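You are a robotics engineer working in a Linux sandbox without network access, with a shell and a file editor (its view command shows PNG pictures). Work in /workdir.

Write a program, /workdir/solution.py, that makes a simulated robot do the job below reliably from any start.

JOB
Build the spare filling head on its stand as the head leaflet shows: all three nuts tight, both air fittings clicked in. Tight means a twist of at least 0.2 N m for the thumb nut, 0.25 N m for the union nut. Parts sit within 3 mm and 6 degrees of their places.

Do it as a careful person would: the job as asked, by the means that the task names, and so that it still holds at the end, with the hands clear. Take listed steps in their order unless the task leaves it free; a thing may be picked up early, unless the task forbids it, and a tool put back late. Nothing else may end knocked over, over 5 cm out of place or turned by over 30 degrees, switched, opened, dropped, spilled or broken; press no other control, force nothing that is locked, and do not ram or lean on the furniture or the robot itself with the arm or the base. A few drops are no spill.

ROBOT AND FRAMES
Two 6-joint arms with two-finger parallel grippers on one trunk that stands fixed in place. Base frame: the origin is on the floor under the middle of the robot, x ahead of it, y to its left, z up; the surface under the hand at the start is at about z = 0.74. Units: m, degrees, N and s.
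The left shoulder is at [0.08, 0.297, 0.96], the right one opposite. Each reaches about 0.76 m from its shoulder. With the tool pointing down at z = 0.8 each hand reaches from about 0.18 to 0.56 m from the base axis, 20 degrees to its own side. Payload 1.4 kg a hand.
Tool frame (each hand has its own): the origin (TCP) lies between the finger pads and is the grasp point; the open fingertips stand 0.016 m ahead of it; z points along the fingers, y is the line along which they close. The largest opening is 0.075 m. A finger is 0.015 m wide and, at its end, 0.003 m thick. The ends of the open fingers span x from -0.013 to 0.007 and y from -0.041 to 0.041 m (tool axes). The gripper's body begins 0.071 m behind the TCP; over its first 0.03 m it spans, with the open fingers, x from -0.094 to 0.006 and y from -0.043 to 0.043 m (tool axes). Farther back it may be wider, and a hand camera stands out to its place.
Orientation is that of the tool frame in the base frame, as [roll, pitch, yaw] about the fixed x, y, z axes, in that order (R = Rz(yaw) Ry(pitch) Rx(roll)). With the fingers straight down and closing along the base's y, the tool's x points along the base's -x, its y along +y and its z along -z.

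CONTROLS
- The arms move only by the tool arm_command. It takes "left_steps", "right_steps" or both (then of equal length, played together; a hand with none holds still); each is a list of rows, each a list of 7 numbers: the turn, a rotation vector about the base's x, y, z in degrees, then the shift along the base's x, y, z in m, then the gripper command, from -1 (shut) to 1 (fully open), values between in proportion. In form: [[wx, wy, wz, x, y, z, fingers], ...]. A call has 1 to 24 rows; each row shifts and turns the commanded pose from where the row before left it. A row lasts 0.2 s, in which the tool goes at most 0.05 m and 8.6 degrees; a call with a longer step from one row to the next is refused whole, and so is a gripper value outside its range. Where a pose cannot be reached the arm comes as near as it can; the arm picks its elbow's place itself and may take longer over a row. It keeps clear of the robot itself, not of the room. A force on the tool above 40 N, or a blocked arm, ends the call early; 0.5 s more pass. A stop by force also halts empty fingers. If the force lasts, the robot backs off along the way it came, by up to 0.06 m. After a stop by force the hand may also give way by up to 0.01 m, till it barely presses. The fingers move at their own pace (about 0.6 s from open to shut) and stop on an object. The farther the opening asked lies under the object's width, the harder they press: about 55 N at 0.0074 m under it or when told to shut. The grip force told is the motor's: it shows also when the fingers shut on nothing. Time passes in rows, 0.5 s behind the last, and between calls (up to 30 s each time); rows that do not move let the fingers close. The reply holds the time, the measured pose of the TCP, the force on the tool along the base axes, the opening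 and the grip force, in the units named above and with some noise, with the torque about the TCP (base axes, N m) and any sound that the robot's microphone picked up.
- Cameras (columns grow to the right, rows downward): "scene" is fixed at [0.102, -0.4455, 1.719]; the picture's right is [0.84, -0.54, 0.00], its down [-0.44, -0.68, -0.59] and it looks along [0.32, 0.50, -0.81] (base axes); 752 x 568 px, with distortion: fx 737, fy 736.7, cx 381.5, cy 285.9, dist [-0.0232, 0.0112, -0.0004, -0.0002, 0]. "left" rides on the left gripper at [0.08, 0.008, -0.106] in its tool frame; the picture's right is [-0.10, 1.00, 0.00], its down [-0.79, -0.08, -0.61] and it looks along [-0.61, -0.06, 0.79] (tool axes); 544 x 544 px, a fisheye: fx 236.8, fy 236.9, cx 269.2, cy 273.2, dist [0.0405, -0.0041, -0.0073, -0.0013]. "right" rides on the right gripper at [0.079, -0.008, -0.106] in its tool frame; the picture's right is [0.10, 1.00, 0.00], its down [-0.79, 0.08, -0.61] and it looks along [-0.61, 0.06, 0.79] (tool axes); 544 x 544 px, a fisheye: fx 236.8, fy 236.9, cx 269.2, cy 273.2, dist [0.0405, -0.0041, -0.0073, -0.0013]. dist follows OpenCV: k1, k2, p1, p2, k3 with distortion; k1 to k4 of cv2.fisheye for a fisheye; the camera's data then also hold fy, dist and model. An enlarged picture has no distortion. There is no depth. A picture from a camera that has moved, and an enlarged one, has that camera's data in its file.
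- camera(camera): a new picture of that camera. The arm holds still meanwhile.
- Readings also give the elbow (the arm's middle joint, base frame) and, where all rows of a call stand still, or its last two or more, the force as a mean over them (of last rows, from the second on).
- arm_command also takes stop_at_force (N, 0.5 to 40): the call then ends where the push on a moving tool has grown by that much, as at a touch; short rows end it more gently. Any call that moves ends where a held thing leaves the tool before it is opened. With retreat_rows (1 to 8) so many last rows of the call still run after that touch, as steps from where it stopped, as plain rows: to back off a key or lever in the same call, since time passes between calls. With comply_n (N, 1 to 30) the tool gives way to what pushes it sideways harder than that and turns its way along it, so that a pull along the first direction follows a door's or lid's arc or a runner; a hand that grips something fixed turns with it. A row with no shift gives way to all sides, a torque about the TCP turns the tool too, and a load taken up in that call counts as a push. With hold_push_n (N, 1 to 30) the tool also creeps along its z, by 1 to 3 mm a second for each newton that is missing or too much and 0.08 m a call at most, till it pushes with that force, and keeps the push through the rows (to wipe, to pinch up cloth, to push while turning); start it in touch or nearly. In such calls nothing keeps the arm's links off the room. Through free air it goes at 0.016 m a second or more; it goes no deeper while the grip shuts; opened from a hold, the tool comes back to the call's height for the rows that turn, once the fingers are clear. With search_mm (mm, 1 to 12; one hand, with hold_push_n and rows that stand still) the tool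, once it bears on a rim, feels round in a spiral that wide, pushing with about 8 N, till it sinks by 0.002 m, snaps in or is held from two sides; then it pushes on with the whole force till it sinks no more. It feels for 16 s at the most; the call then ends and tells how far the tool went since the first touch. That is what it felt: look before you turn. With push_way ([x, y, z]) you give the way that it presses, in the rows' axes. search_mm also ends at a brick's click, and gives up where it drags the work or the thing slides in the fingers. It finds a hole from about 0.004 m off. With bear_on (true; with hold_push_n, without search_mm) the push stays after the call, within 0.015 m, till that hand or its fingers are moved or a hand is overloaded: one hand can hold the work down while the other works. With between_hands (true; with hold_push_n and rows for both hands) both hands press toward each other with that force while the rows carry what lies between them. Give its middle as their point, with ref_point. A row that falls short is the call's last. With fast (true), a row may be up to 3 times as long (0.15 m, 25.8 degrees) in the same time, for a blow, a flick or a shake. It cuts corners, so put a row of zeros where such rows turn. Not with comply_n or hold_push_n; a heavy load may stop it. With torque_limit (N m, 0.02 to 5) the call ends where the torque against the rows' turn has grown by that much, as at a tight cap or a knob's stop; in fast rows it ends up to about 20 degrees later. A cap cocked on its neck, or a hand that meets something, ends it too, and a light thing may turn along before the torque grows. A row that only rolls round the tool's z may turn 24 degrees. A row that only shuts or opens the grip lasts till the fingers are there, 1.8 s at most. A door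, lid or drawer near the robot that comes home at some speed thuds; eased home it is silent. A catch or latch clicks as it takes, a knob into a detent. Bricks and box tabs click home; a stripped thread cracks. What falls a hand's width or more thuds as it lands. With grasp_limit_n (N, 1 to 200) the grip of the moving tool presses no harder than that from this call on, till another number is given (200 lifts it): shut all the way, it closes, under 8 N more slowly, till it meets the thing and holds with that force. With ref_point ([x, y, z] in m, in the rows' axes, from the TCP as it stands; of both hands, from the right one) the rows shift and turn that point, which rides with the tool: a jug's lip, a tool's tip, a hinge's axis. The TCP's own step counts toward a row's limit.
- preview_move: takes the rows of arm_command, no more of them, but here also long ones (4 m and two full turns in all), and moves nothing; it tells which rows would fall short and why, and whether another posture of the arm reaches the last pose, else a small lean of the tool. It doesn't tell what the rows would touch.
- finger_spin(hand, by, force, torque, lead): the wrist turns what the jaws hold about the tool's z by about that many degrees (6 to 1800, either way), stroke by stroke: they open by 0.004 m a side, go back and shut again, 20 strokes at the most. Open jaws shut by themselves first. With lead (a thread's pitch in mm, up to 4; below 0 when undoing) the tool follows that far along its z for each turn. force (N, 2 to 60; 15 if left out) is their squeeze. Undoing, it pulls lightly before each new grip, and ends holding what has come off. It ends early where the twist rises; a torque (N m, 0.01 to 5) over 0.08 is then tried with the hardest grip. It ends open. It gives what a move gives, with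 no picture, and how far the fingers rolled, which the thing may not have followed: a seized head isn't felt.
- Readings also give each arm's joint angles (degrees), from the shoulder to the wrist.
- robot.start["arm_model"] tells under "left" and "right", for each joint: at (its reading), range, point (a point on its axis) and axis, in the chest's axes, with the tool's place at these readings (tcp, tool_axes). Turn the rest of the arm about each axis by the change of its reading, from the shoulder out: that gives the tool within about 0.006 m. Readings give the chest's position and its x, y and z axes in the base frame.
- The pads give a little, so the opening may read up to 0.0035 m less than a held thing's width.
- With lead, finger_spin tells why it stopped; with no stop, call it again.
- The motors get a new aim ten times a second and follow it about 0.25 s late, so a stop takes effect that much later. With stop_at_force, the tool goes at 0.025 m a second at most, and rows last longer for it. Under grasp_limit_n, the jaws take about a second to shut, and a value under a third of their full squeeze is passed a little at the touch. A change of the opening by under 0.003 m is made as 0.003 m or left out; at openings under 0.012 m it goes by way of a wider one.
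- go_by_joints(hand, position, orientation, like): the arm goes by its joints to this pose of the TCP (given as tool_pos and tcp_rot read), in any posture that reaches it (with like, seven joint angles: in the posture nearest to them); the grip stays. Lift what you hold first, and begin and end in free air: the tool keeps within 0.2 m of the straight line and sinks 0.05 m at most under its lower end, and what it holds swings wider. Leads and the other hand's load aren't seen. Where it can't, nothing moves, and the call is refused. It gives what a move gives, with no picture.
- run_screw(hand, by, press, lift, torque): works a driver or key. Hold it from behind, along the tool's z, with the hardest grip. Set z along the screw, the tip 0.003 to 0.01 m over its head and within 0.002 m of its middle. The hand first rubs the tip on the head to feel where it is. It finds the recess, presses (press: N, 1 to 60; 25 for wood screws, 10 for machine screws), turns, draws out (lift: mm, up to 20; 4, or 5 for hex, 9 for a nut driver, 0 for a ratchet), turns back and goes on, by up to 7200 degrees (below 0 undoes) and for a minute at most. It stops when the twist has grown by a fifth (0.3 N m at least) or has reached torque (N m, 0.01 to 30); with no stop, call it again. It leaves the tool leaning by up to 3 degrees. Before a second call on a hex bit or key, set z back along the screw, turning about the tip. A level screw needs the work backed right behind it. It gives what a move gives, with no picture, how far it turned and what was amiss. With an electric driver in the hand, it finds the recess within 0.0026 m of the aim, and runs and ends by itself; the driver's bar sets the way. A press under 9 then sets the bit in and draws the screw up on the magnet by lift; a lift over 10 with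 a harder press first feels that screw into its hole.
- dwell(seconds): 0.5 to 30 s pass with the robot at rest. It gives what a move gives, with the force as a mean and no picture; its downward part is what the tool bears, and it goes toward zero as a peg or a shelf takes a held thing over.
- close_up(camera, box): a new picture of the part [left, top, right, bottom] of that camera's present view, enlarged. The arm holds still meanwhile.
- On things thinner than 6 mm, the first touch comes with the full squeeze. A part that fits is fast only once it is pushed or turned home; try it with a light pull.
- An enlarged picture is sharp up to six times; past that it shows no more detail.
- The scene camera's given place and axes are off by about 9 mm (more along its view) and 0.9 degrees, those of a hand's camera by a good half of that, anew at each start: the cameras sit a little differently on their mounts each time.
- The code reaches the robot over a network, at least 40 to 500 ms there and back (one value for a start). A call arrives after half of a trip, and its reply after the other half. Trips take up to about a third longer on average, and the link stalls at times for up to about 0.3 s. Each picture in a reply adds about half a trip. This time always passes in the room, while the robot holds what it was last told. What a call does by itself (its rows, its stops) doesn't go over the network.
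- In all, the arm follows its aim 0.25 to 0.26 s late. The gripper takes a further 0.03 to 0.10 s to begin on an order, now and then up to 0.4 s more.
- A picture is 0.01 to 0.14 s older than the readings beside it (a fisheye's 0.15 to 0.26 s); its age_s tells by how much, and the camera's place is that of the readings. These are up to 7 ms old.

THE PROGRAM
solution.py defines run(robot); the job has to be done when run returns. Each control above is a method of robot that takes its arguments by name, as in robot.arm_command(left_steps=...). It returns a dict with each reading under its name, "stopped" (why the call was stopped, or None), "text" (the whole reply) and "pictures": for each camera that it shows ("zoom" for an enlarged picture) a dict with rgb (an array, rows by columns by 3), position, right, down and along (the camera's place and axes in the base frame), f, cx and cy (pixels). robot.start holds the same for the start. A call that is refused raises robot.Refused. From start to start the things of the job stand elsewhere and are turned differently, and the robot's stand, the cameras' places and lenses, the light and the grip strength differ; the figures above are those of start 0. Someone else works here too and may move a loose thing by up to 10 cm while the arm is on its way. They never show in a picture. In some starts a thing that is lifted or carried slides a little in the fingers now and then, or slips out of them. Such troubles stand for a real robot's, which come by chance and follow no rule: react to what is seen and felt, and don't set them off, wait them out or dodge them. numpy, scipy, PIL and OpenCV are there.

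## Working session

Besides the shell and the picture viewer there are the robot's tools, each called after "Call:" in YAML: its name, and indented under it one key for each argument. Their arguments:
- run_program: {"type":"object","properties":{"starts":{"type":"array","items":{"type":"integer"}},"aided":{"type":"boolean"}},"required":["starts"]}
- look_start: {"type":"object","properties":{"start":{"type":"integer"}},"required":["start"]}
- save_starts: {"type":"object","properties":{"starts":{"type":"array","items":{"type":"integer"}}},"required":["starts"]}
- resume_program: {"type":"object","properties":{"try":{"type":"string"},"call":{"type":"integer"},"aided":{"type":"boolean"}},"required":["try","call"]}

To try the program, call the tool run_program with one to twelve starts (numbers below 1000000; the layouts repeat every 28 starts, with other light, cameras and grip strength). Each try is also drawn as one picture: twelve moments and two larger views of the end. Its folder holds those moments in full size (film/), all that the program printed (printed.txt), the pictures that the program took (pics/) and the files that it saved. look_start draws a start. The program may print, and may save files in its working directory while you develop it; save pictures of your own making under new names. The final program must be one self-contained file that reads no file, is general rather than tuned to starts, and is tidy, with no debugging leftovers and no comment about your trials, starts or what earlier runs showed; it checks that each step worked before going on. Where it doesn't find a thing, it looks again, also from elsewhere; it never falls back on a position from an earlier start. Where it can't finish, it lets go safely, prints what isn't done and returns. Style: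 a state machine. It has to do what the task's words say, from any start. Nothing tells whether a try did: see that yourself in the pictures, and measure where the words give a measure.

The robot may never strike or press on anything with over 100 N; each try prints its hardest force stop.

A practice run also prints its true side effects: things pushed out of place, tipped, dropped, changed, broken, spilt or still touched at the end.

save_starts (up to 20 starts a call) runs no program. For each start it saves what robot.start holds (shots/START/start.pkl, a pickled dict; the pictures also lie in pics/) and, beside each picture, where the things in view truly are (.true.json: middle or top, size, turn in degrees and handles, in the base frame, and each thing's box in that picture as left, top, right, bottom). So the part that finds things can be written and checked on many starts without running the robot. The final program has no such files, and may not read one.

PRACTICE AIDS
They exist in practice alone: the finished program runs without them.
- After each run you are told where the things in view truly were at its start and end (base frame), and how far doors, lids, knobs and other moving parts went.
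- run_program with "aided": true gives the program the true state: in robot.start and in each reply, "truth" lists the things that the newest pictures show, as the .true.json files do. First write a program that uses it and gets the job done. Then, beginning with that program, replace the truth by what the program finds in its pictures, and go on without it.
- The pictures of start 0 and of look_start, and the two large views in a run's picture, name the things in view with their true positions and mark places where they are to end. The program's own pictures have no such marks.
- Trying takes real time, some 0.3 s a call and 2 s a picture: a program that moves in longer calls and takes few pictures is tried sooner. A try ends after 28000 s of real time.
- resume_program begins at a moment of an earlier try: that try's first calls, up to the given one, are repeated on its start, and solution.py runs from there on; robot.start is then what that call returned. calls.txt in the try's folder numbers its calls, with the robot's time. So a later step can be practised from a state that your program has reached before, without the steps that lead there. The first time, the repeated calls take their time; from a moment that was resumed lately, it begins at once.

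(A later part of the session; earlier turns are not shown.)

```bash
cd /workdir; cat src/f_arm.py src/j_plan.py
```

```text
# --------------------------------------------------------------------------
# Moving an arm whose joints are soft and stick
# --------------------------------------------------------------------------

class Trouble(Exception):
    """A step did not go as planned."""


class Stop(Trouble):
    """The robot ended a move early."""


class Arm:
    """Drives one arm by its joints. All poses are in world axes."""
    STIFFNESS = np.array([80, 80, 80, 10, 10, 10])
    BIAS = np.array([[0, -0.15, -0.23, 0.17, 0, 0], [0, 0, 0.28, -0.27, 0.4, 0]]) * DEG
    DRAG = np.array([[0.63, 1.22, 1.18, 1.41, 1.18, 1.0], [0, 2.7, 0.3, 0.39, 0, 0]]) * DEG
    YIELD = np.array([0.35, 0.65, 0.5, 0.4, 0.4, 0.42])
    SCATTER = np.array([0.1, 0.2, 0.2, 0.05, 0.05, 0.06]) * DEG
    STRIDE = np.array([5, 5, 6, 8, 8, 8]) * DEG
    JOINTS = np.arange(6)

    def __init__(self, robot, hand, calibration):
        self.robot, self.hand, self.calibration = robot, hand, calibration
        self.chain = calibration.chains[hand]
        self.mate, self.part, self.hold = None, None, np.eye(4)
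        self.read(robot.start)
        self.aim, self.commanded, self.grip = self.q, self.chain.tool(self.q), OPEN
        self.drag, self.kick = np.zeros((2, 6)), np.full((2, 6), 1.33)

    def read(self, reply):
        self.reply, self.q = reply, self.chain.read(reply, self.hand)
        self.opening = reply[self.hand + "_opening"]
        if self.part is not None:
            self.part.T = self.T @ self.hold

    def carry(self, part):
        """From now on this part (or nothing) rides with the tool."""
        self.part = part
        if part is not None:
            self.hold = inv(self.T) @ part.T

    def frames(self, q=None):
        return self.calibration.frames(self.hand, self.q if q is None else q)

    @property
    def T(self):
        return self.frames()[-1]

    @property
    def foot(self):
        return apply(self.calibration.base, self.chain.foot) * [1, 1, 0]

    def solve(self, T):
        return self.calibration.solve(self.hand, T)

    def jacobian(self, q, point):
        """Twist of the tool about one of its points, for each joint."""
        return carry(self.frames(q)[-1][:3, :3] @ point) @ self.calibration.jacobian(self.hand, q)

    def strain(self, q, force, point):
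        """How far the aim must lead the joints for a point of the tool to exert this force."""
        return self.jacobian(q, point)[:3].T @ force / self.STIFFNESS

    def slack(self, q):
        """The aim at which the joints rest in the middle of their friction."""
        aim = q + self.BIAS[0] + self.BIAS[1] * Calibration.levers(q)
        if self.part is None:
            return aim
        return aim + self.strain(q, EZ * self.part.kind.weight, apply(self.hold, self.part.shape.middle))

    def rows(self, aims):
        """The rows that lead through these aims, each with the aim and the commanded pose that it ends on."""
        lowest = np.maximum(self.chain.low, [-9, -9, 5 * DEG - math.atan2(*Chain.FORE), -9, -9, -9])
        ahead = [np.clip(aim, lowest, self.chain.high) for aim in aims[::-1]]
        here, T, rows = self.aim, self.commanded, []
        while ahead:
            shift, turn = gap(T, self.chain.tool(ahead[-1]))
            if norm(shift) > 49 * MM or norm(turn) > 8.5 * DEG:
                ahead.append((here + ahead[-1]) / 2)
            else:
                shift, turn = shift.round(4), (turn / DEG).round(2)
                here, T = ahead.pop(), pose(T[:3, 3] + shift, rot(turn * DEG) @ T[:3, :3])
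                rows.append(([*map(float, (*turn, *shift)), float(2 * self.grip / OPEN - 1)], here, T))
        return rows

    def send(self, aims, **options):
        rows = self.rows(aims)
        for batch in np.array_split(np.arange(len(rows)), math.ceil(len(rows) / 24)):
            reply = self.robot.arm_command(**{self.hand + "_steps": [rows[index][0] for index in batch]}, **options)
            self.read(reply)
            self.mate.read(reply)
            self.aim, self.commanded = rows[batch[-1]][1:]
            if reply["stopped"] or any("out of reach" in key for key in reply):
                self.retake()
                raise Stop(f"the {self.hand} arm {reply['stopped'] or 'fell short'}")

    def retake(self):
        """Aims the arm at where it is, so that its aim is known."""
        position, orientation, angles = (self.reply[self.hand + key] for key in ("_tool_pos", "_tcp_rot", "_joint angles"))
        self.aim = self.q
        self.commanded = pose(position, Rotation.from_euler("xyz", orientation, degrees=True).as_matrix())
        self.read(self.robot.go_by_joints(hand=self.hand, position=position, orientation=orientation, like=angles))

    def fingers(self, opening, force=200):
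        self.grip = float(np.clip(opening, 0, OPEN))
        self.send([self.aim], grasp_limit_n=force)

    def lead(self, q, step):
        """How far the aim must run ahead of the joints for them to slide along a step."""
        drag = self.DRAG[0] + self.DRAG[1] * Calibration.levers(q) + self.drag[(step > 0) * 1, self.JOINTS]
        return np.clip(step / (0.1 * DEG), -1, 1) * drag

    def track(self, postures, pace):
        """Aims that draw the joints through these postures, slowly at first and at the end."""
        postures = np.array([self.q, *postures])
        steps = np.diff(postures, axis=0)
        lengths = []
        for q, step in zip(postures, steps):
            twist = self.chain.jacobian(q + step / 2) @ step
            lengths.append(max(*abs(step) / self.STRIDE, norm(twist[:3]) / (38 * MM), norm(twist[3:]) / (7 * DEG), 1e-6))
        marks = np.cumsum([0, *lengths]) / pace
        speeds = np.array([0.1, 0.5] + [1] * max(0, math.ceil(marks[-1] - 1.45)) + [0.6, 0.2, 0.05])
        aims = []
        for mark in np.cumsum(speeds) * marks[-1] / speeds.sum():
            leg = min(np.searchsorted(marks, mark), len(steps)) - 1
            q = postures[leg] + steps[leg] * (mark - marks[leg]) * pace / lengths[leg]
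            aims.append(self.slack(q) + self.lead(q, steps[leg]))
        return aims

    def glide(self, postures, pace=1.0, free=True):
        """Moves through these postures; in free air it learns the friction from where it ends."""
        last = postures[-1] - [self.q, *postures][-2]
        self.send(self.track(postures, pace) + [self.slack(postures[-1])])
        if free:
            short = np.clip((postures[-1] - self.q) * np.sign(last), -0.6 * DEG, 0.6 * DEG)
            self.drag[(last > 0) * 1, self.JOINTS] += 0.15 * short * (abs(last) > DEG)

    def line(self, goal):
        """Postures along the straight way to a pose."""
        T = self.T
        shift, turn = gap(T, goal)
        count = math.ceil(max(norm(shift) / (25 * MM), norm(turn) / (10 * DEG), 0.1))
        return list(self.solve(np.array([between(T, goal, (k + 1) / count) for k in range(count)])))

    def nudge(self, step):
        """Shifts the joints by a small step, with a brief tug that just overcomes their friction."""
        before, side, way = self.q, ((step > 0) * 1, self.JOINTS), np.sign(step)
        tug = self.kick[side] * self.lead(before, way) + step / self.YIELD
        self.send([self.slack(before) + tug, self.slack(before + step)])
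        moved = (self.q - before) * way
        short = np.clip((abs(step) - moved) / self.YIELD / self.DRAG[0], -0.4, 0.4)
        stuck = moved < np.minimum(0.04 * DEG, abs(step) / 2)
        self.kick[side] = np.clip(self.kick[side] + abs(way) * (0.25 * short + 0.06 * stuck), 0.9, 1.8)

    def settle(self, goal, point, way=EZ, across=MM, along=1.5 * MM, turn=1.5 * DEG, tries=8, sink=np.inf):
        """Nudges the arm till a point of the tool is where the goal has it, or has sunk too far under that."""
        def weights(across):
            W = np.eye(6) / turn
            W[:3, :3] = np.eye(3) / across + np.outer(way, way) * (1 / along - 1 / across)
            return W

        def best_step(W, joints):
            options = []
            for count in range(1, len(joints) + 1):
                for some in map(list, itertools.combinations(joints, count)):
                    A, step = W @ J[:, some], np.zeros(6)
                    step[some] = np.linalg.lstsq(A, W @ miss, rcond=None)[0]
                    left = norm(W @ (miss - J @ step))
                    options.append((left ** 2 + norm(A * self.SCATTER[some]) ** 2 / 2, left, step))
            return min(options, key=lambda option: option[0])[1:]

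        for attempt in range(tries + 1):
            T, J = self.T, self.jacobian(self.q, point)
            miss = np.concatenate([apply(goal, point) - apply(T, point), gap(T, goal)[1]])
            if norm(weights(across) @ miss) < 1:
                return True
            if attempt == tries or miss[2] > sink:
                return False
            left, step = best_step(weights(across), (3, 4, 5))
            if left > 0.75 and attempt < tries - 3:
                step = best_step(weights(max(across, 2.5 * MM)), range(6))[1]
            if abs(step).max() > 1.2 * DEG:
                self.glide([self.q + step], pace=0.3, free=False)
            else:
                self.nudge(step)

    def relax(self):
        self.send([self.slack(self.q)])

    def press(self, postures, point, force, shake=0.0, rounds=1, pace=0.3):
        """Moves through these postures and ends bearing down on a point, shaking the wrist if asked."""
        q = postures[-1]
        aims, push = self.track(postures, pace), self.strain(q, -EZ * force, point)
        firm = aims[-1] + push
        aims += [aims[-1] + push * share for share in np.linspace(0, 1, 2 + int(force / 5))[1:]]
        if shake:
            firm[3:] = (self.slack(q) + push)[3:]
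            sway = abs(self.lead(q, np.ones(6))) + shake
            for k in range(1, 6 * rounds + 1):
                aims.append(firm + sway * min(1, k / 4) * [0, 0, 0, math.cos(k), math.sin(k), math.cos(1.6 * k)])
        self.send(aims + [firm])

    def stroke(self, postures, point, force, pace, **options):
        """Turns a nut through these postures, bearing down on it; gives the torque met at the end."""
        self.send([aim + self.strain(aim, -EZ * force, point) for aim in self.track(postures[1:], pace)], **options)
        way = np.linalg.solve(self.jacobian(self.q, point), [0, 0, 0, 0, 0, -1])
        return self.STIFFNESS * (self.aim - self.slack(self.q) - self.lead(self.q, way)) @ way


# --------------------------------------------------------------------------
# Planning: grips, places to set a part down, and ways through the air
# --------------------------------------------------------------------------

PARK = np.array([0, -40, 35, 75, 0, 0]) * DEG
HOVER = 28 * MM


@dataclasses.dataclass
class Move:
    """One carry of a part: the tool's poses at both ends, and the part's pose at the end."""
    cost: float
    part: Part
    arm: Arm
    width: float
    opening: float
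    grip: np.ndarray
    place: np.ndarray
    goal: np.ndarray
    final: bool
    origin: np.ndarray = None
    setbacks: int = 0


class Planner:
    MARGINS = (9 * MM, 5.5 * MM)
    ROOMY, AIRY = 8 * MM, 18 * MM

    def __init__(self, arms, calibration, world):
        self.arms, self.calibration, self.world = arms, calibration, world

    def slack(self, arm, postures, opening, bodies, enough, floor=None, load=()):
        """How far the arm keeps clear beyond its margins; fingertips may come down to a floor."""
        centres, radii = arm_balls(arm.frames(postures), opening, load)
        if floor is not None:
            centres[..., 2] += np.clip(floor + 9 * MM - centres[..., 2], 0, 4.5 * MM) * (radii < 2.6 * MM)
        return clearance(centres, radii, [*bodies, self.world.surroundings, Body(TRUNK, self.calibration.base)], enough)

    def entry(self, part):
        """The height over its seat at which a part is well clear of what it goes into."""
        lifts = np.arange(0, 140, 2) * MM
        points = apply(part.drawn, part.kind.points) + lifts[:, None, None] * EZ
        far = clearance(points, np.zeros(points.shape[1]), self.world.before(part), 20 * MM)
        return lifts[far < 11 * MM].max()

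    def effort(self, arm, tools, lifts):
        """How awkward these tool poses are for an arm, and its postures there at each lift."""
        postures = arm.solve(np.stack([shifted(tools, EZ * lift) for lift in lifts], -3))
        room = arm.chain.room(postures).min(-1)
        cost = 2 * np.maximum(0, 1 - room / (22 * DEG)) ** 2 + postures[..., 0, 4:] ** 2 @ [0.5, 0.25]
        return np.where(room > 4.5 * DEG, cost, np.inf), postures

    def holds(self, arm, part, T, lift, bodies=None, seat=False, wanted=True):
        """For each grip of a part at pose T: the least cost, the tool's pose and the opening."""
        grips, widths, tilts = part.kind.grips
        if not part.kind.folds and abs(T[2, 2]) < 0.9:
            T = T @ hinge(2, bearing(T[2, :2]))
        tools = T @ part.kind.turns @ grips[:, None]
        cost, postures = self.effort(arm, tools, np.linspace(0, 1, 3) ** 1.5 * lift)
        cost[(abs(tools[..., 2, 1]) > 0.2) | (tools[..., 2, 2] > 0.2) | ~np.reshape(wanted, (-1, 1))] = np.inf
        cost += ((np.arccos(np.clip(-tools[..., 2, 2], -1, 1)) - 20 * DEG) / ((40 if seat else 60) * DEG)) ** 2
        openings = np.zeros(cost.shape)
        for width in np.unique(widths) if bodies is not None else ():
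            chosen = np.nonzero(np.isfinite(cost) & (widths == width)[:, None])
            if len(chosen[0]):
                tried = np.minimum(width + 2 * np.array(self.MARGINS), OPEN)
                slack = np.array([self.slack(arm, postures[chosen].reshape(-1, 6), opening, bodies, self.ROOMY,
                                             part.floor(T)).reshape(-1, 3).min(1) for opening in tried])
                crowding = np.where(slack > 0, 2 * (1 - slack / self.ROOMY) ** 2, np.inf) + [[0], [0.3 * (not seat)]]
                cost[chosen] += crowding.min(0)
                openings[chosen] = tried[crowding.argmin(0)]
        best = np.arange(len(cost)), cost.argmin(1)
        return cost[best], tools[best], openings[best]

    def seat_holds(self, arm, part, bodies):
        T = shifted(part.drawn, EZ * part.kind.drop)
        return self.holds(arm, part, T, self.entry(part) - part.kind.drop, bodies, seat=True)

    @functools.lru_cache(maxsize=40)
    def later_holds(self, arm, part):
        return self.seat_holds(arm, part, self.world.before(part))

    @staticmethod
    def move(part, arm, pick, place, goal, final):
        best = (pick[0] + place[0]).argmin()
        return Move(pick[0][best] + place[0][best], part, arm, part.kind.grips[1][best], pick[2][best],
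                    inv(part.T) @ pick[1][best], place[1][best], goal, final)

    def direct(self, part, bodies):
        """The best move that takes a part straight to its seat; its cost may be infinite."""
        moves = []
        for arm in self.arms.values():
            pick = self.holds(arm, part, part.T, HOVER, bodies)
            moves.append(self.move(part, arm, pick, self.seat_holds(arm, part, bodies), part.seat, True))
        return min(moves, key=lambda move: move.cost)

    def onward(self, part, T, bodies=None):
        """The cost of taking a part from pose T to its seat when its turn has come."""
        costs = []
        for arm in self.arms.values():
            seat = self.later_holds(arm, part)[0]
            costs.append((self.holds(arm, part, T, HOVER, bodies, wanted=np.isfinite(seat))[0] + seat).min())
        return min(costs)

    def spots(self, part):
        """Free places on the table, each with a cost for how cramped it is."""
        cells = self.world.grid(15 * MM).reshape(-1, 3)
        columns = cells[:, None] + np.array([4, 20, 60])[:, None] * EZ * MM
        things = [body for body in self.world.bodies(part) if body is not self.world.table]
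        free = np.minimum(clearance(columns, np.zeros(3), things, 0.2), (cells[:, :2] - self.world.AREA[0]).min(1))
        free -= np.sort(part.shape.high - part.shape.low)[1] / 2
        shoulders = np.array([apply(self.calibration.base, arm.chain.foot) for arm in self.arms.values()])
        away = np.linalg.norm((cells[:, None] - shoulders)[..., :2], axis=-1)
        cost = 2 * np.maximum(0, 1 - free / (45 * MM)) ** 2
        rank = np.where(free > 12 * MM, cost + (away.min(1) / 0.1 - 3.6) ** 2 + away.max(1) / 0.3, np.inf)
        found = []
        while len(found) < 10 and np.isfinite(rank.min()):
            found.append((cells[rank.argmin()], cost[rank.argmin()]))
            rank[np.linalg.norm(cells - found[-1][0], axis=1) < 60 * MM] = np.inf
        return found

    def stage(self, part, keep_clear=None):
        """The best move that sets a part down where it can be taken to its seat from, or None."""
        bodies = self.world.bodies(part)
        picks = {arm: self.holds(arm, part, part.T, HOVER, bodies) for arm in self.arms.values()}
        picks = {arm: pick for arm, pick in picks.items() if np.isfinite(pick[0]).any()}
        things = [body for body in bodies if body is not self.world.table]
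        rests = [rest for rest in part.kind.rests if rest[2, 2] > 0.9 or (abs(rest[2, 2]) < 0.13 and part.T[2, 2] < 0.9)]
        options = []
        for (spot, cramped), rest in itertools.product(self.spots(part) if picks else (), rests):
            period = 360 if rest[2, 2] < 0.9 else 360 // (part.kind.folds or 360)
            for turn in range(0, period, 30):
                T = hinge(2, turn * DEG, spot) @ rest
                points = apply(T, part.kind.points)
                if clearance(points[None], np.zeros(len(points)), things, 20 * MM)[0] < 10 * MM:
                    continue
                if keep_clear is not None and norm(spot - keep_clear) < 0.15:
                    continue
                onward = self.onward(part, T) if part.T[2, 2] > -0.9 else min(self.onward(part, T), 9)
                for arm, pick in picks.items() if np.isfinite(onward) else ():
                    options.append((cramped + onward + (pick[0] + self.holds(arm, part, T, HOVER)[0]).min(), cramped, arm, T))
        moves, later = [], self.world.before(part) + [p for p in self.world.loose() if p is not part]
        for hope, cramped, arm, T in sorted(options, key=lambda option: option[0])[:40]:
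            if not np.isfinite(hope) or len(moves) == 5:
                break
            place = self.holds(arm, part, T, HOVER, bodies, wanted=np.isfinite(picks[arm][0]))
            move = self.move(part, arm, picks[arm], place, T, False)
            if np.isfinite(move.cost) and part.T[2, 2] > -0.9:
                move.cost += cramped + self.onward(part, T, later)
            if np.isfinite(move.cost):
                moves.append(move)
        return min(moves, key=lambda move: move.cost, default=None)

    def unblock(self, part):
        """A move that takes away the nearest loose part that hems this one in, or None."""
        near = sorted((p for p in self.world.loose() if p is not part), key=lambda p: norm(p.middle - part.middle))
        for hope in (self.direct, self.any_hold):
            for count, neighbour in enumerate(near):
                if np.isfinite(hope(part, self.world.bodies(part, *near[:count + 1])).cost):
                    move = self.stage(neighbour, keep_clear=part.middle)
                    if move:
                        return move
        return None

    def any_hold(self, part, bodies):
        picks = [(arm, self.holds(arm, part, part.T, HOVER, bodies)) for arm in self.arms.values()]
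        return min((self.move(part, arm, pick, pick, part.T, False) for arm, pick in picks), key=lambda move: move.cost)

    def in_the_way(self, part):
        """Tells if a loose part has to be moved before the head is built up over it or in front of it."""
        points = abs(apply(part.T, part.kind.points))
        if ((points[:, 0] < 134 * MM) & (points[:, 1] < 42 * MM)).any():
            return True
        later = self.any_hold(part, self.world.before(part)).cost
        return later > self.any_hold(part, self.world.before(self.world.parts[0])).cost + 3

    def plan(self, part):
        """The next move toward seating a part."""
        direct = self.direct(part, self.world.bodies(part))
        staged = self.stage(part) if direct.cost > 6 else None
        if staged and staged.cost < direct.cost + 1 - 2 * part.handled:
            return staged
        return direct if np.isfinite(direct.cost) else self.unblock(part)

    def sweep(self, part):
        """The best stroke round a nut: arm, opening, the tool's poses over its foot, and the easiest one's index."""
        angles, options = np.arange(720, 0, -10) * DEG, []
        for arm, (grip, width, tilt) in itertools.product(self.arms.values(), zip(*part.kind.grips)):
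            if 0 <= tilt < 61 * DEG:
                tools, opening = hinge(2, angles) @ grip, min(width + 22 * MM, OPEN)
                postures = arm.solve(part.drawn @ tools)
                friction = abs(np.gradient(postures, 10 * DEG, axis=0)) @ (Arm.STIFFNESS * Arm.DRAG[0])
                free = (arm.chain.room(postures) > 9 * DEG) & (abs(postures[:, 4]) < 65 * DEG) & (friction < 2.5)
                free &= self.slack(arm, postures, opening, self.world.bodies(part), self.ROOMY, part.kind.seat) > 0
                for run in ndimage.find_objects(ndimage.label(free)[0]):
                    spare = max(0, len(tools[run]) - 17) // 2
                    run = slice(run[0].start + spare, run[0].stop - spare)
                    if len(tools[run]) > 5:
                        merit = len(tools[run]) - 4 * friction[run].mean() - 4 * friction[run].min()
                        options.append((merit, arm, opening, tools[run], 3 + friction[run][3:].argmin()))
        if not options:
            raise Trouble(f"no room to turn the {part.kind.name}")
        return max(options, key=lambda option: option[0])[1:]

    def ladder(self, arm, q):
        """Ways out of a posture: straight up by more and more, and then also back."""
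        T = arm.frames(q)[-1]
        back = (apply(self.calibration.base, arm.chain.foot) - T[:3, 3]) * [1, 1, 0]
        back *= max(0, 1 - 0.3 / norm(back))
        ways, up = [[q]], [q]
        for lift in np.array([25, 55, 95, 140, 190, 245, 300]) * MM:
            if T[2, 3] + lift < 0.36:
                over, aside = (np.clip(arm.solve(shifted(T, EZ * lift + shift)), arm.chain.low + 4 * DEG,
                                       arm.chain.high - 4 * DEG) for shift in (0, back))
                up = up + [over]
                ways += [up, up + [aside]]
        return ways

    def route(self, arm, goal):
        """Postures that lead an arm to this one clear of everything, or None."""
        mate = arm.mate
        bodies = self.world.bodies(arm.part) + arm_bodies(mate.frames(), mate.opening)
        load = [np.insert(apply(arm.hold, arm.part.kind.points), 3, 0, axis=1)] if arm.part else []

        @functools.cache
        def slack(a, b):
            postures = np.linspace(a, b, 2 + int(max(abs(np.subtract(a, b)) * [3, 3, 2, 1.5, 1, 1]) / (6 * DEG)))
            return self.slack(arm, postures, max(arm.opening, arm.grip), bodies, self.AIRY, load=load).min()

        def length(way):
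            return (abs(np.diff(way, axis=0)) / Arm.STRIDE).max(1).sum()

        def climbs(way):
            least = min(slack(way[0], way[0]) - 1.5 * MM, 3 * MM)
            return all(slack(a, b) >= least for a, b in itertools.pairwise(way))

        outs, ins = ([way for way in (list(map(tuple, way)) for way in self.ladder(arm, q)) if climbs(way)]
                     for q in (arm.q, goal))
        ways = sorted(itertools.product(outs, ins), key=lambda pair: length(pair[0] + pair[1][::-1]))
        for wanted in (self.AIRY, self.AIRY / 2, 2 * MM):
            for out, home in ways:
                if slack(out[-1], home[-1]) >= wanted:
                    return list(np.array(out[1:] + home[::-1]))
        return None
```

```bash
cd /workdir; cat dev/spy.py dev/spy_job.py dev/exp2.py dev/show.sh
```

```text
# ---- dev instrumentation ----
import pickle, time, os, traceback
np.set_printoptions(precision=2, suppress=True, linewidth=220)
cv2.setNumThreads(1)
LOG = open('log.pkl', 'wb')
def dump(*item):
    pickle.dump(item, LOG); LOG.flush()
_OUT = open('dev.txt', 'w'); say = print
def print(*a): say(*a, file=_OUT, flush=True)
def slim(reply): return {k: v for k, v in reply.items() if k not in ('truth', 'pictures')}
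def spy(cls, name):
    def deco(f):
        orig = getattr(cls, name)
        setattr(cls, name, lambda self, *a, **k: f(orig, self, *a, **k))
    return deco
@spy(Arm, 'send')
def _(orig, self, aims, **k):
    import sys
    q0, aim0 = self.q, self.aim
    try: return orig(self, aims, **k)
    finally: dump('send', sys._getframe(2).f_code.co_name, self.hand, q0, aim0, np.array(aims), self.q, slim(self.reply), self.part and self.part.kind.name, k)
@spy(Arm, 'glide')
def _(orig, self, postures, *a, **k):
    q0 = self.q; d = self.drag.copy()
    orig(self, postures, *a, **k); dump('glide', self.hand, q0, np.array(postures), self.q, d, a, k, self.part and self.part.kind.name)
@spy(Arm, 'nudge')
def _(orig, self, step):
    q0 = self.q; d = self.kick.copy()
    orig(self, step); dump('nudge', self.hand, q0, step, self.q, d, self.part and self.part.kind.name)
@spy(Arm, 'settle')
def _(orig, self, goal, point, *a, **k):
    t0 = self.reply['t']; e0 = apply(goal, point) - apply(self.T, point)
    ok = orig(self, goal, point, *a, **k)
    print('   settle', self.hand, ok, e0 / MM, '->', (apply(goal, point) - apply(self.T, point)) / MM, gap(self.T, goal)[1] / DEG, '%.1fs' % (self.reply['t'] - t0)); return ok
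def pack(v): return dict(png=cv2.imencode('.png', v.rgb)[1], lens=vars(v.lens), told=v.told, T=v.T, camera=v.camera)


def _overlay(view, bodies, others, size=400):
    s = size / view.rgb.shape[0]; im = cv2.resize((255 * (view.rgb / 255) ** 0.8).astype(np.uint8), None, fx=s, fy=s, interpolation=cv2.INTER_AREA)
    for b, c in bodies:
        e = view.edges(b, others, 7)
        if len(e):
            p = np.rint((view.draw(b.T, e)[1] + 0.5) * s - 0.5).astype(int); im[p[:, 1].clip(0, im.shape[0] - 1), p[:, 0].clip(0, im.shape[1] - 1)] = c
    return im
_N = [0]; _CALLS = [0]; _TRUTH = {}
os.makedirs('ov', exist_ok=True)
def _save(job, views, part, tag):
    _N[0] += 1
    if views: cv2.imwrite('ov/%03d.jpg' % _N[0], np.hstack([_overlay(v, [(b, (255, 0, 255)) for b in job.world.fixed(part)] + [(part, (0, 255, 0))] * (part.T is not None), job.world.bodies()) for v in views])[..., ::-1], [cv2.IMWRITE_JPEG_QUALITY, 93, cv2.IMWRITE_JPEG_SAMPLING_FACTOR, cv2.IMWRITE_JPEG_SAMPLING_FACTOR_444])
    dump('views', [pack(v) for v in views], {h: (a.q, a.opening, a.frames()) for h, a in job.arms.items()}, tag, _N[0], job.world.parts.index(part), [(p.T, p.seated) for p in job.world.parts])
    return '#%d' % _N[0]
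class _Robot:
    def __init__(s, r): s._r = r; s.start = r.start; s.Refused = r.Refused
    def __getattr__(s, n):
        if n.startswith('_'): raise AttributeError(n)
        def f(**k):
            _CALLS[0] += 1; r = getattr(s._r, n)(**k)
            if r.get('truth'): _TRUTH['now'] = r['truth']
            odd = {a: b for a, b in r.items() if not a.startswith(('left_', 'right_', 'chest', 'left joints', 'right joints')) and a not in ('t', 'text', 'pictures', 'truth') and not a.startswith(('stopped in', 'stops so')) and b}
            if odd: print('   !!', _CALLS[0], odd)
            if 't' in r: _TRUTH['t'] = r['t']
            return r
        return f
def _things():
    t = _TRUTH.get('now') or []
    return t['things'] if isinstance(t, dict) else t
def _true(job, part):
    if 'W' not in _TRUTH or part.T is None: return ''
    c = [(apply(_TRUTH['W'], t['centre']) - part.middle, t) for t in _things() if t['name'] == part.kind.name]
    if not c: return ''
    d, t = min(c, key=lambda x: norm(x[0])); return 'true-est %s tilt %s yaw %.0f foot %.0f' % ((d / MM).round(1), t['tilt'], t['yaw'], t['foot_top_z'][0] * 1000 - 740)
_LAST = {}
@spy(Match, 'fit')
def _(orig, self, *a):
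    _LAST['match'] = orig(self, *a); return _LAST['match']
@spy(Eyes, 'register')
def _(orig, self, views, *a):
    ok = orig(self, views, *a); m = _LAST['match']
    _LAST.setdefault('reg', []).append('%s%s %.2f/%d %.1fmm %.1f°' % (views[0].camera[0], '' if ok else '(NO)', m.support, m.count, norm(m.twist[:3]) / MM, norm(m.twist[3:]) / DEG)); return ok
@spy(Job, 'measure')
def _(orig, self, part, *a, **k):
    _LAST['reg'] = []
    try: return orig(self, part, *a, **k)
    finally:
        m = _LAST['match']; d, w = gap(part.kind.nearest(part.seat, part.T), part.T)
        print('  measure', _save(self, m.views, part, 'measure'), '|'.join(_LAST['reg']), 'sup %.2f/%d' % (m.support, m.count), 'moved', m.twist[:3] / MM, m.twist[3:] / DEG, 'off', d / MM, w / DEG, _true(self, part))
@spy(Job, 'eye_on')
def _(orig, self, arm, part, *a):
    ok = orig(self, arm, part, *a); m = _LAST['match']
    print('  eye_on', _save(self, m.views, part, 'eye'), ok, 'sup %.2f/%d' % (m.support, m.count), m.twist[:3] / MM, m.twist[3:] / DEG, _true(self, part)); return ok
@spy(Arm, 'press')
def _(orig, self, postures, point, *a, **k):
    orig(self, postures, point, *a, **k); p = self.part
    print('   press', np.array(a[:1]), np.array(a[1:2]) / DEG, 'F', self.reply[self.hand + '_wrist_force'], *(('off', (p.T[:3, 3] - p.seat[:3, 3]) / MM, gap(p.kind.nearest(p.seat, p.T), p.T)[1] / DEG, _true(None, p)) if p else (apply(self.T, point) / MM,)))
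@spy(Arm, 'fingers')
def _(orig, self, *a):
    orig(self, *a); print('   fingers', np.array(a), '%.1f' % (self.opening / MM), self.reply[self.hand + '_grasp_force'])
@spy(Arm, 'stroke')
def _(orig, self, postures, *a, **k):
    r = np.nan
    try: r = orig(self, postures, *a, **k); return r
    finally: print('   stroke %s %.2f' % (self.hand[0], r), '%d/%d' % (abs(postures - self.q).sum(1).argmin(), len(postures) - 1), 'M', self.reply[self.hand + '_moment'][2], _true(_LAST['job'], _LAST['job'].part).split(']')[-1])
class _Pickler(pickle.Pickler):
    def persistent_id(self, o):
        if isinstance(o, _Robot): return 'robot'
        if isinstance(o, Kind): return 'k%d' % [s[0] for s in STEPS].index(o)
        if isinstance(o, Shape): return 's' + next(n for n, v in globals().items() if v is o)
        if isinstance(o, View): return 'none'
def _wrap_state(name):
    @spy(Job, name)
    def _(orig, self):
        m = self.move
        print(name.upper(), 'call', _CALLS[0], 't', _TRUTH.get('t'), 'cpu %.0f' % time.process_time(), *((m.part.kind.name, m.arm.hand, 'final' if m.final else 'stage %s' % (m.goal[:3, 3] / MM).round(), 'cost %.1f' % m.cost, 'tilt %.0f' % (math.acos(np.clip(-m.place[2, 2], -1, 1)) / DEG)) if name == 'reach' else ()))
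        os.makedirs('ck', exist_ok=True)
        with open('ck/%d.pkl' % _CALLS[0], 'wb') as f: _Pickler(f).dump((name, _flat(self), _TRUTH))
        return orig(self)
def _flat(job):
    P = job.world.parts; m = job.move
    return dict(job={k: v for k, v in vars(job).items() if isinstance(v, (int, float, bool, np.ndarray))},
                cal={k: v for k, v in vars(job.calibration).items() if k != 'chains'},
                arms={h: ({k: v for k, v in vars(a).items() if k not in ('robot', 'calibration', 'chain', 'part', 'reply', 'mate')}, a.part and P.index(a.part)) for h, a in job.arms.items()},
                eyes=(job.eyes.mounts, job.eyes.scene), leaflet=job.world.leaflet.T,
                parts=[{k: v for k, v in vars(p).items() if k not in ('kind', 'shape', 'host', 'drawn')} for p in P],
                move=m and {**vars(m), 'part': P.index(m.part), 'arm': m.arm.hand})
def _restore(robot, path):
    name, d, tr = pickle.load(open(path, 'rb')); _TRUTH.update(tr); now = robot.start
    robot.start = pickle.load(open(os.path.dirname(os.path.dirname(path)) + '/start.pkl', 'rb')); job = Job(robot); P = job.world.parts
    vars(job).update(d['job']); vars(job.calibration).update(d['cal']); job.eyes.mounts, job.eyes.scene = d['eyes']; job.world.leaflet.T = d['leaflet']
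    for p, v in zip(P, d['parts']): vars(p).update(v)
    for h, (v, i) in d['arms'].items(): vars(job.arms[h]).update(v); job.arms[h].part = None if i is None else P[i]; job.arms[h].commanded = v.get('commanded', job.arms[h].chain.tool(v['aim']))
    if d['move']: job.move = Move(**{**d['move'], 'part': P[d['move']['part']], 'arm': job.arms[d['move']['arm']]})
    for a in job.arms.values(): a.reply = now if 't' in now else a.reply
    _CALLS[0] = int(os.path.basename(path)[:-4]); return job, State[name.upper()]
def run(robot):
    robot = _Robot(robot)
    for st in State:
        if hasattr(Job, st.name.lower()): _wrap_state(st.name.lower())
    if robot.start.get('t') == 0:
        job, state = Job(robot), State.ORIENT
        _TRUTH['now'] = robot.start.get('truth')
        g = [t for t in _things() if 'gasket' in t['name']]
        if g: _TRUTH['W'] = inv(hinge(2, -90 * DEG, [*(np.round((np.array(g[0]['centre'][:2]) + [.145, .27]) / .05) * .05 + [.015, .02]), .74]))
    else:
        job, state = _restore(robot, RESUME)
    pickle.dump(robot.start, open('start.pkl', 'wb'))
    _LAST['job'] = job
    try: job.run(state)
    except Exception: print(traceback.format_exc()); say(traceback.format_exc()[-200:])
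    say('done', sum(p.done for p in job.world.parts), 'troubles', job.troubles, 'cpu %.0f' % time.process_time())
@spy(Finder, 'accept')
def _(orig, self, part, T):
    sc = self.template(part.kind).scores(self.charts, T[None])[0]; orig(self, part, T)
    _LAST.setdefault('acc', []).append('%s %d %s%s' % (part.kind.name.split()[-1], sc * 100, (part.middle / MM).round().astype(int).tolist(), '' if T[2, 2] > .995 else T[:3, 2].round(2).tolist()))
@spy(Finder, 'search')
def _(orig, self, *a):
    _LAST['acc'] = []; orig(self, *a); print('  reg', '|'.join(_LAST['reg'][-9:])); print('  found', len(self.charts), ' | '.join(_LAST['acc']), 'MISSING', [p.kind.name for p in self.world.parts if p.T is None])
@spy(Finder, 'chart')
def _(orig, self, views):
    orig(self, views)
    if len(views) > 1: dump('chart', [pack(v) for v in views], {h: (a.q, a.opening, a.frames()) for h, a in _LAST['job'].arms.items()}, _CALLS[0])
@spy(Job, 'check')
def _(orig, self):
    try: return orig(self)
    except Trouble as t:
        print('IGNORED', t); p = self.part; p.seated, p.done = True, p.firm
        return State.CHOOSE if p.firm else State.SCREW
    finally: print('SEATED', [t for t in _things() if t['name'] == self.part.kind.name])
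Job.MOST_TROUBLES = 6
#!/bin/bash
# usage: show.sh RUN [from-call [to-call]]
awk -v a=${2:-0} -v b=${3:-999999} '/^[A-Z_]+ call /{c=$3} c>=a && c<=b' /workdir/runs/$1/dev.txt | grep -v "^found\|fingers \[0.0[0-9]\]\|settle" | sed -e 's/  */ /g; s/\[ /[/g; s/ \]/]/g; s/; the commanded pose is now the measured one//; s/mm [0-9.]*°//g' | sed -E 's/([0-9]\.[0-9])[0-9]([] ])/\1\2/g' | cut -c1-${W:-230}
```

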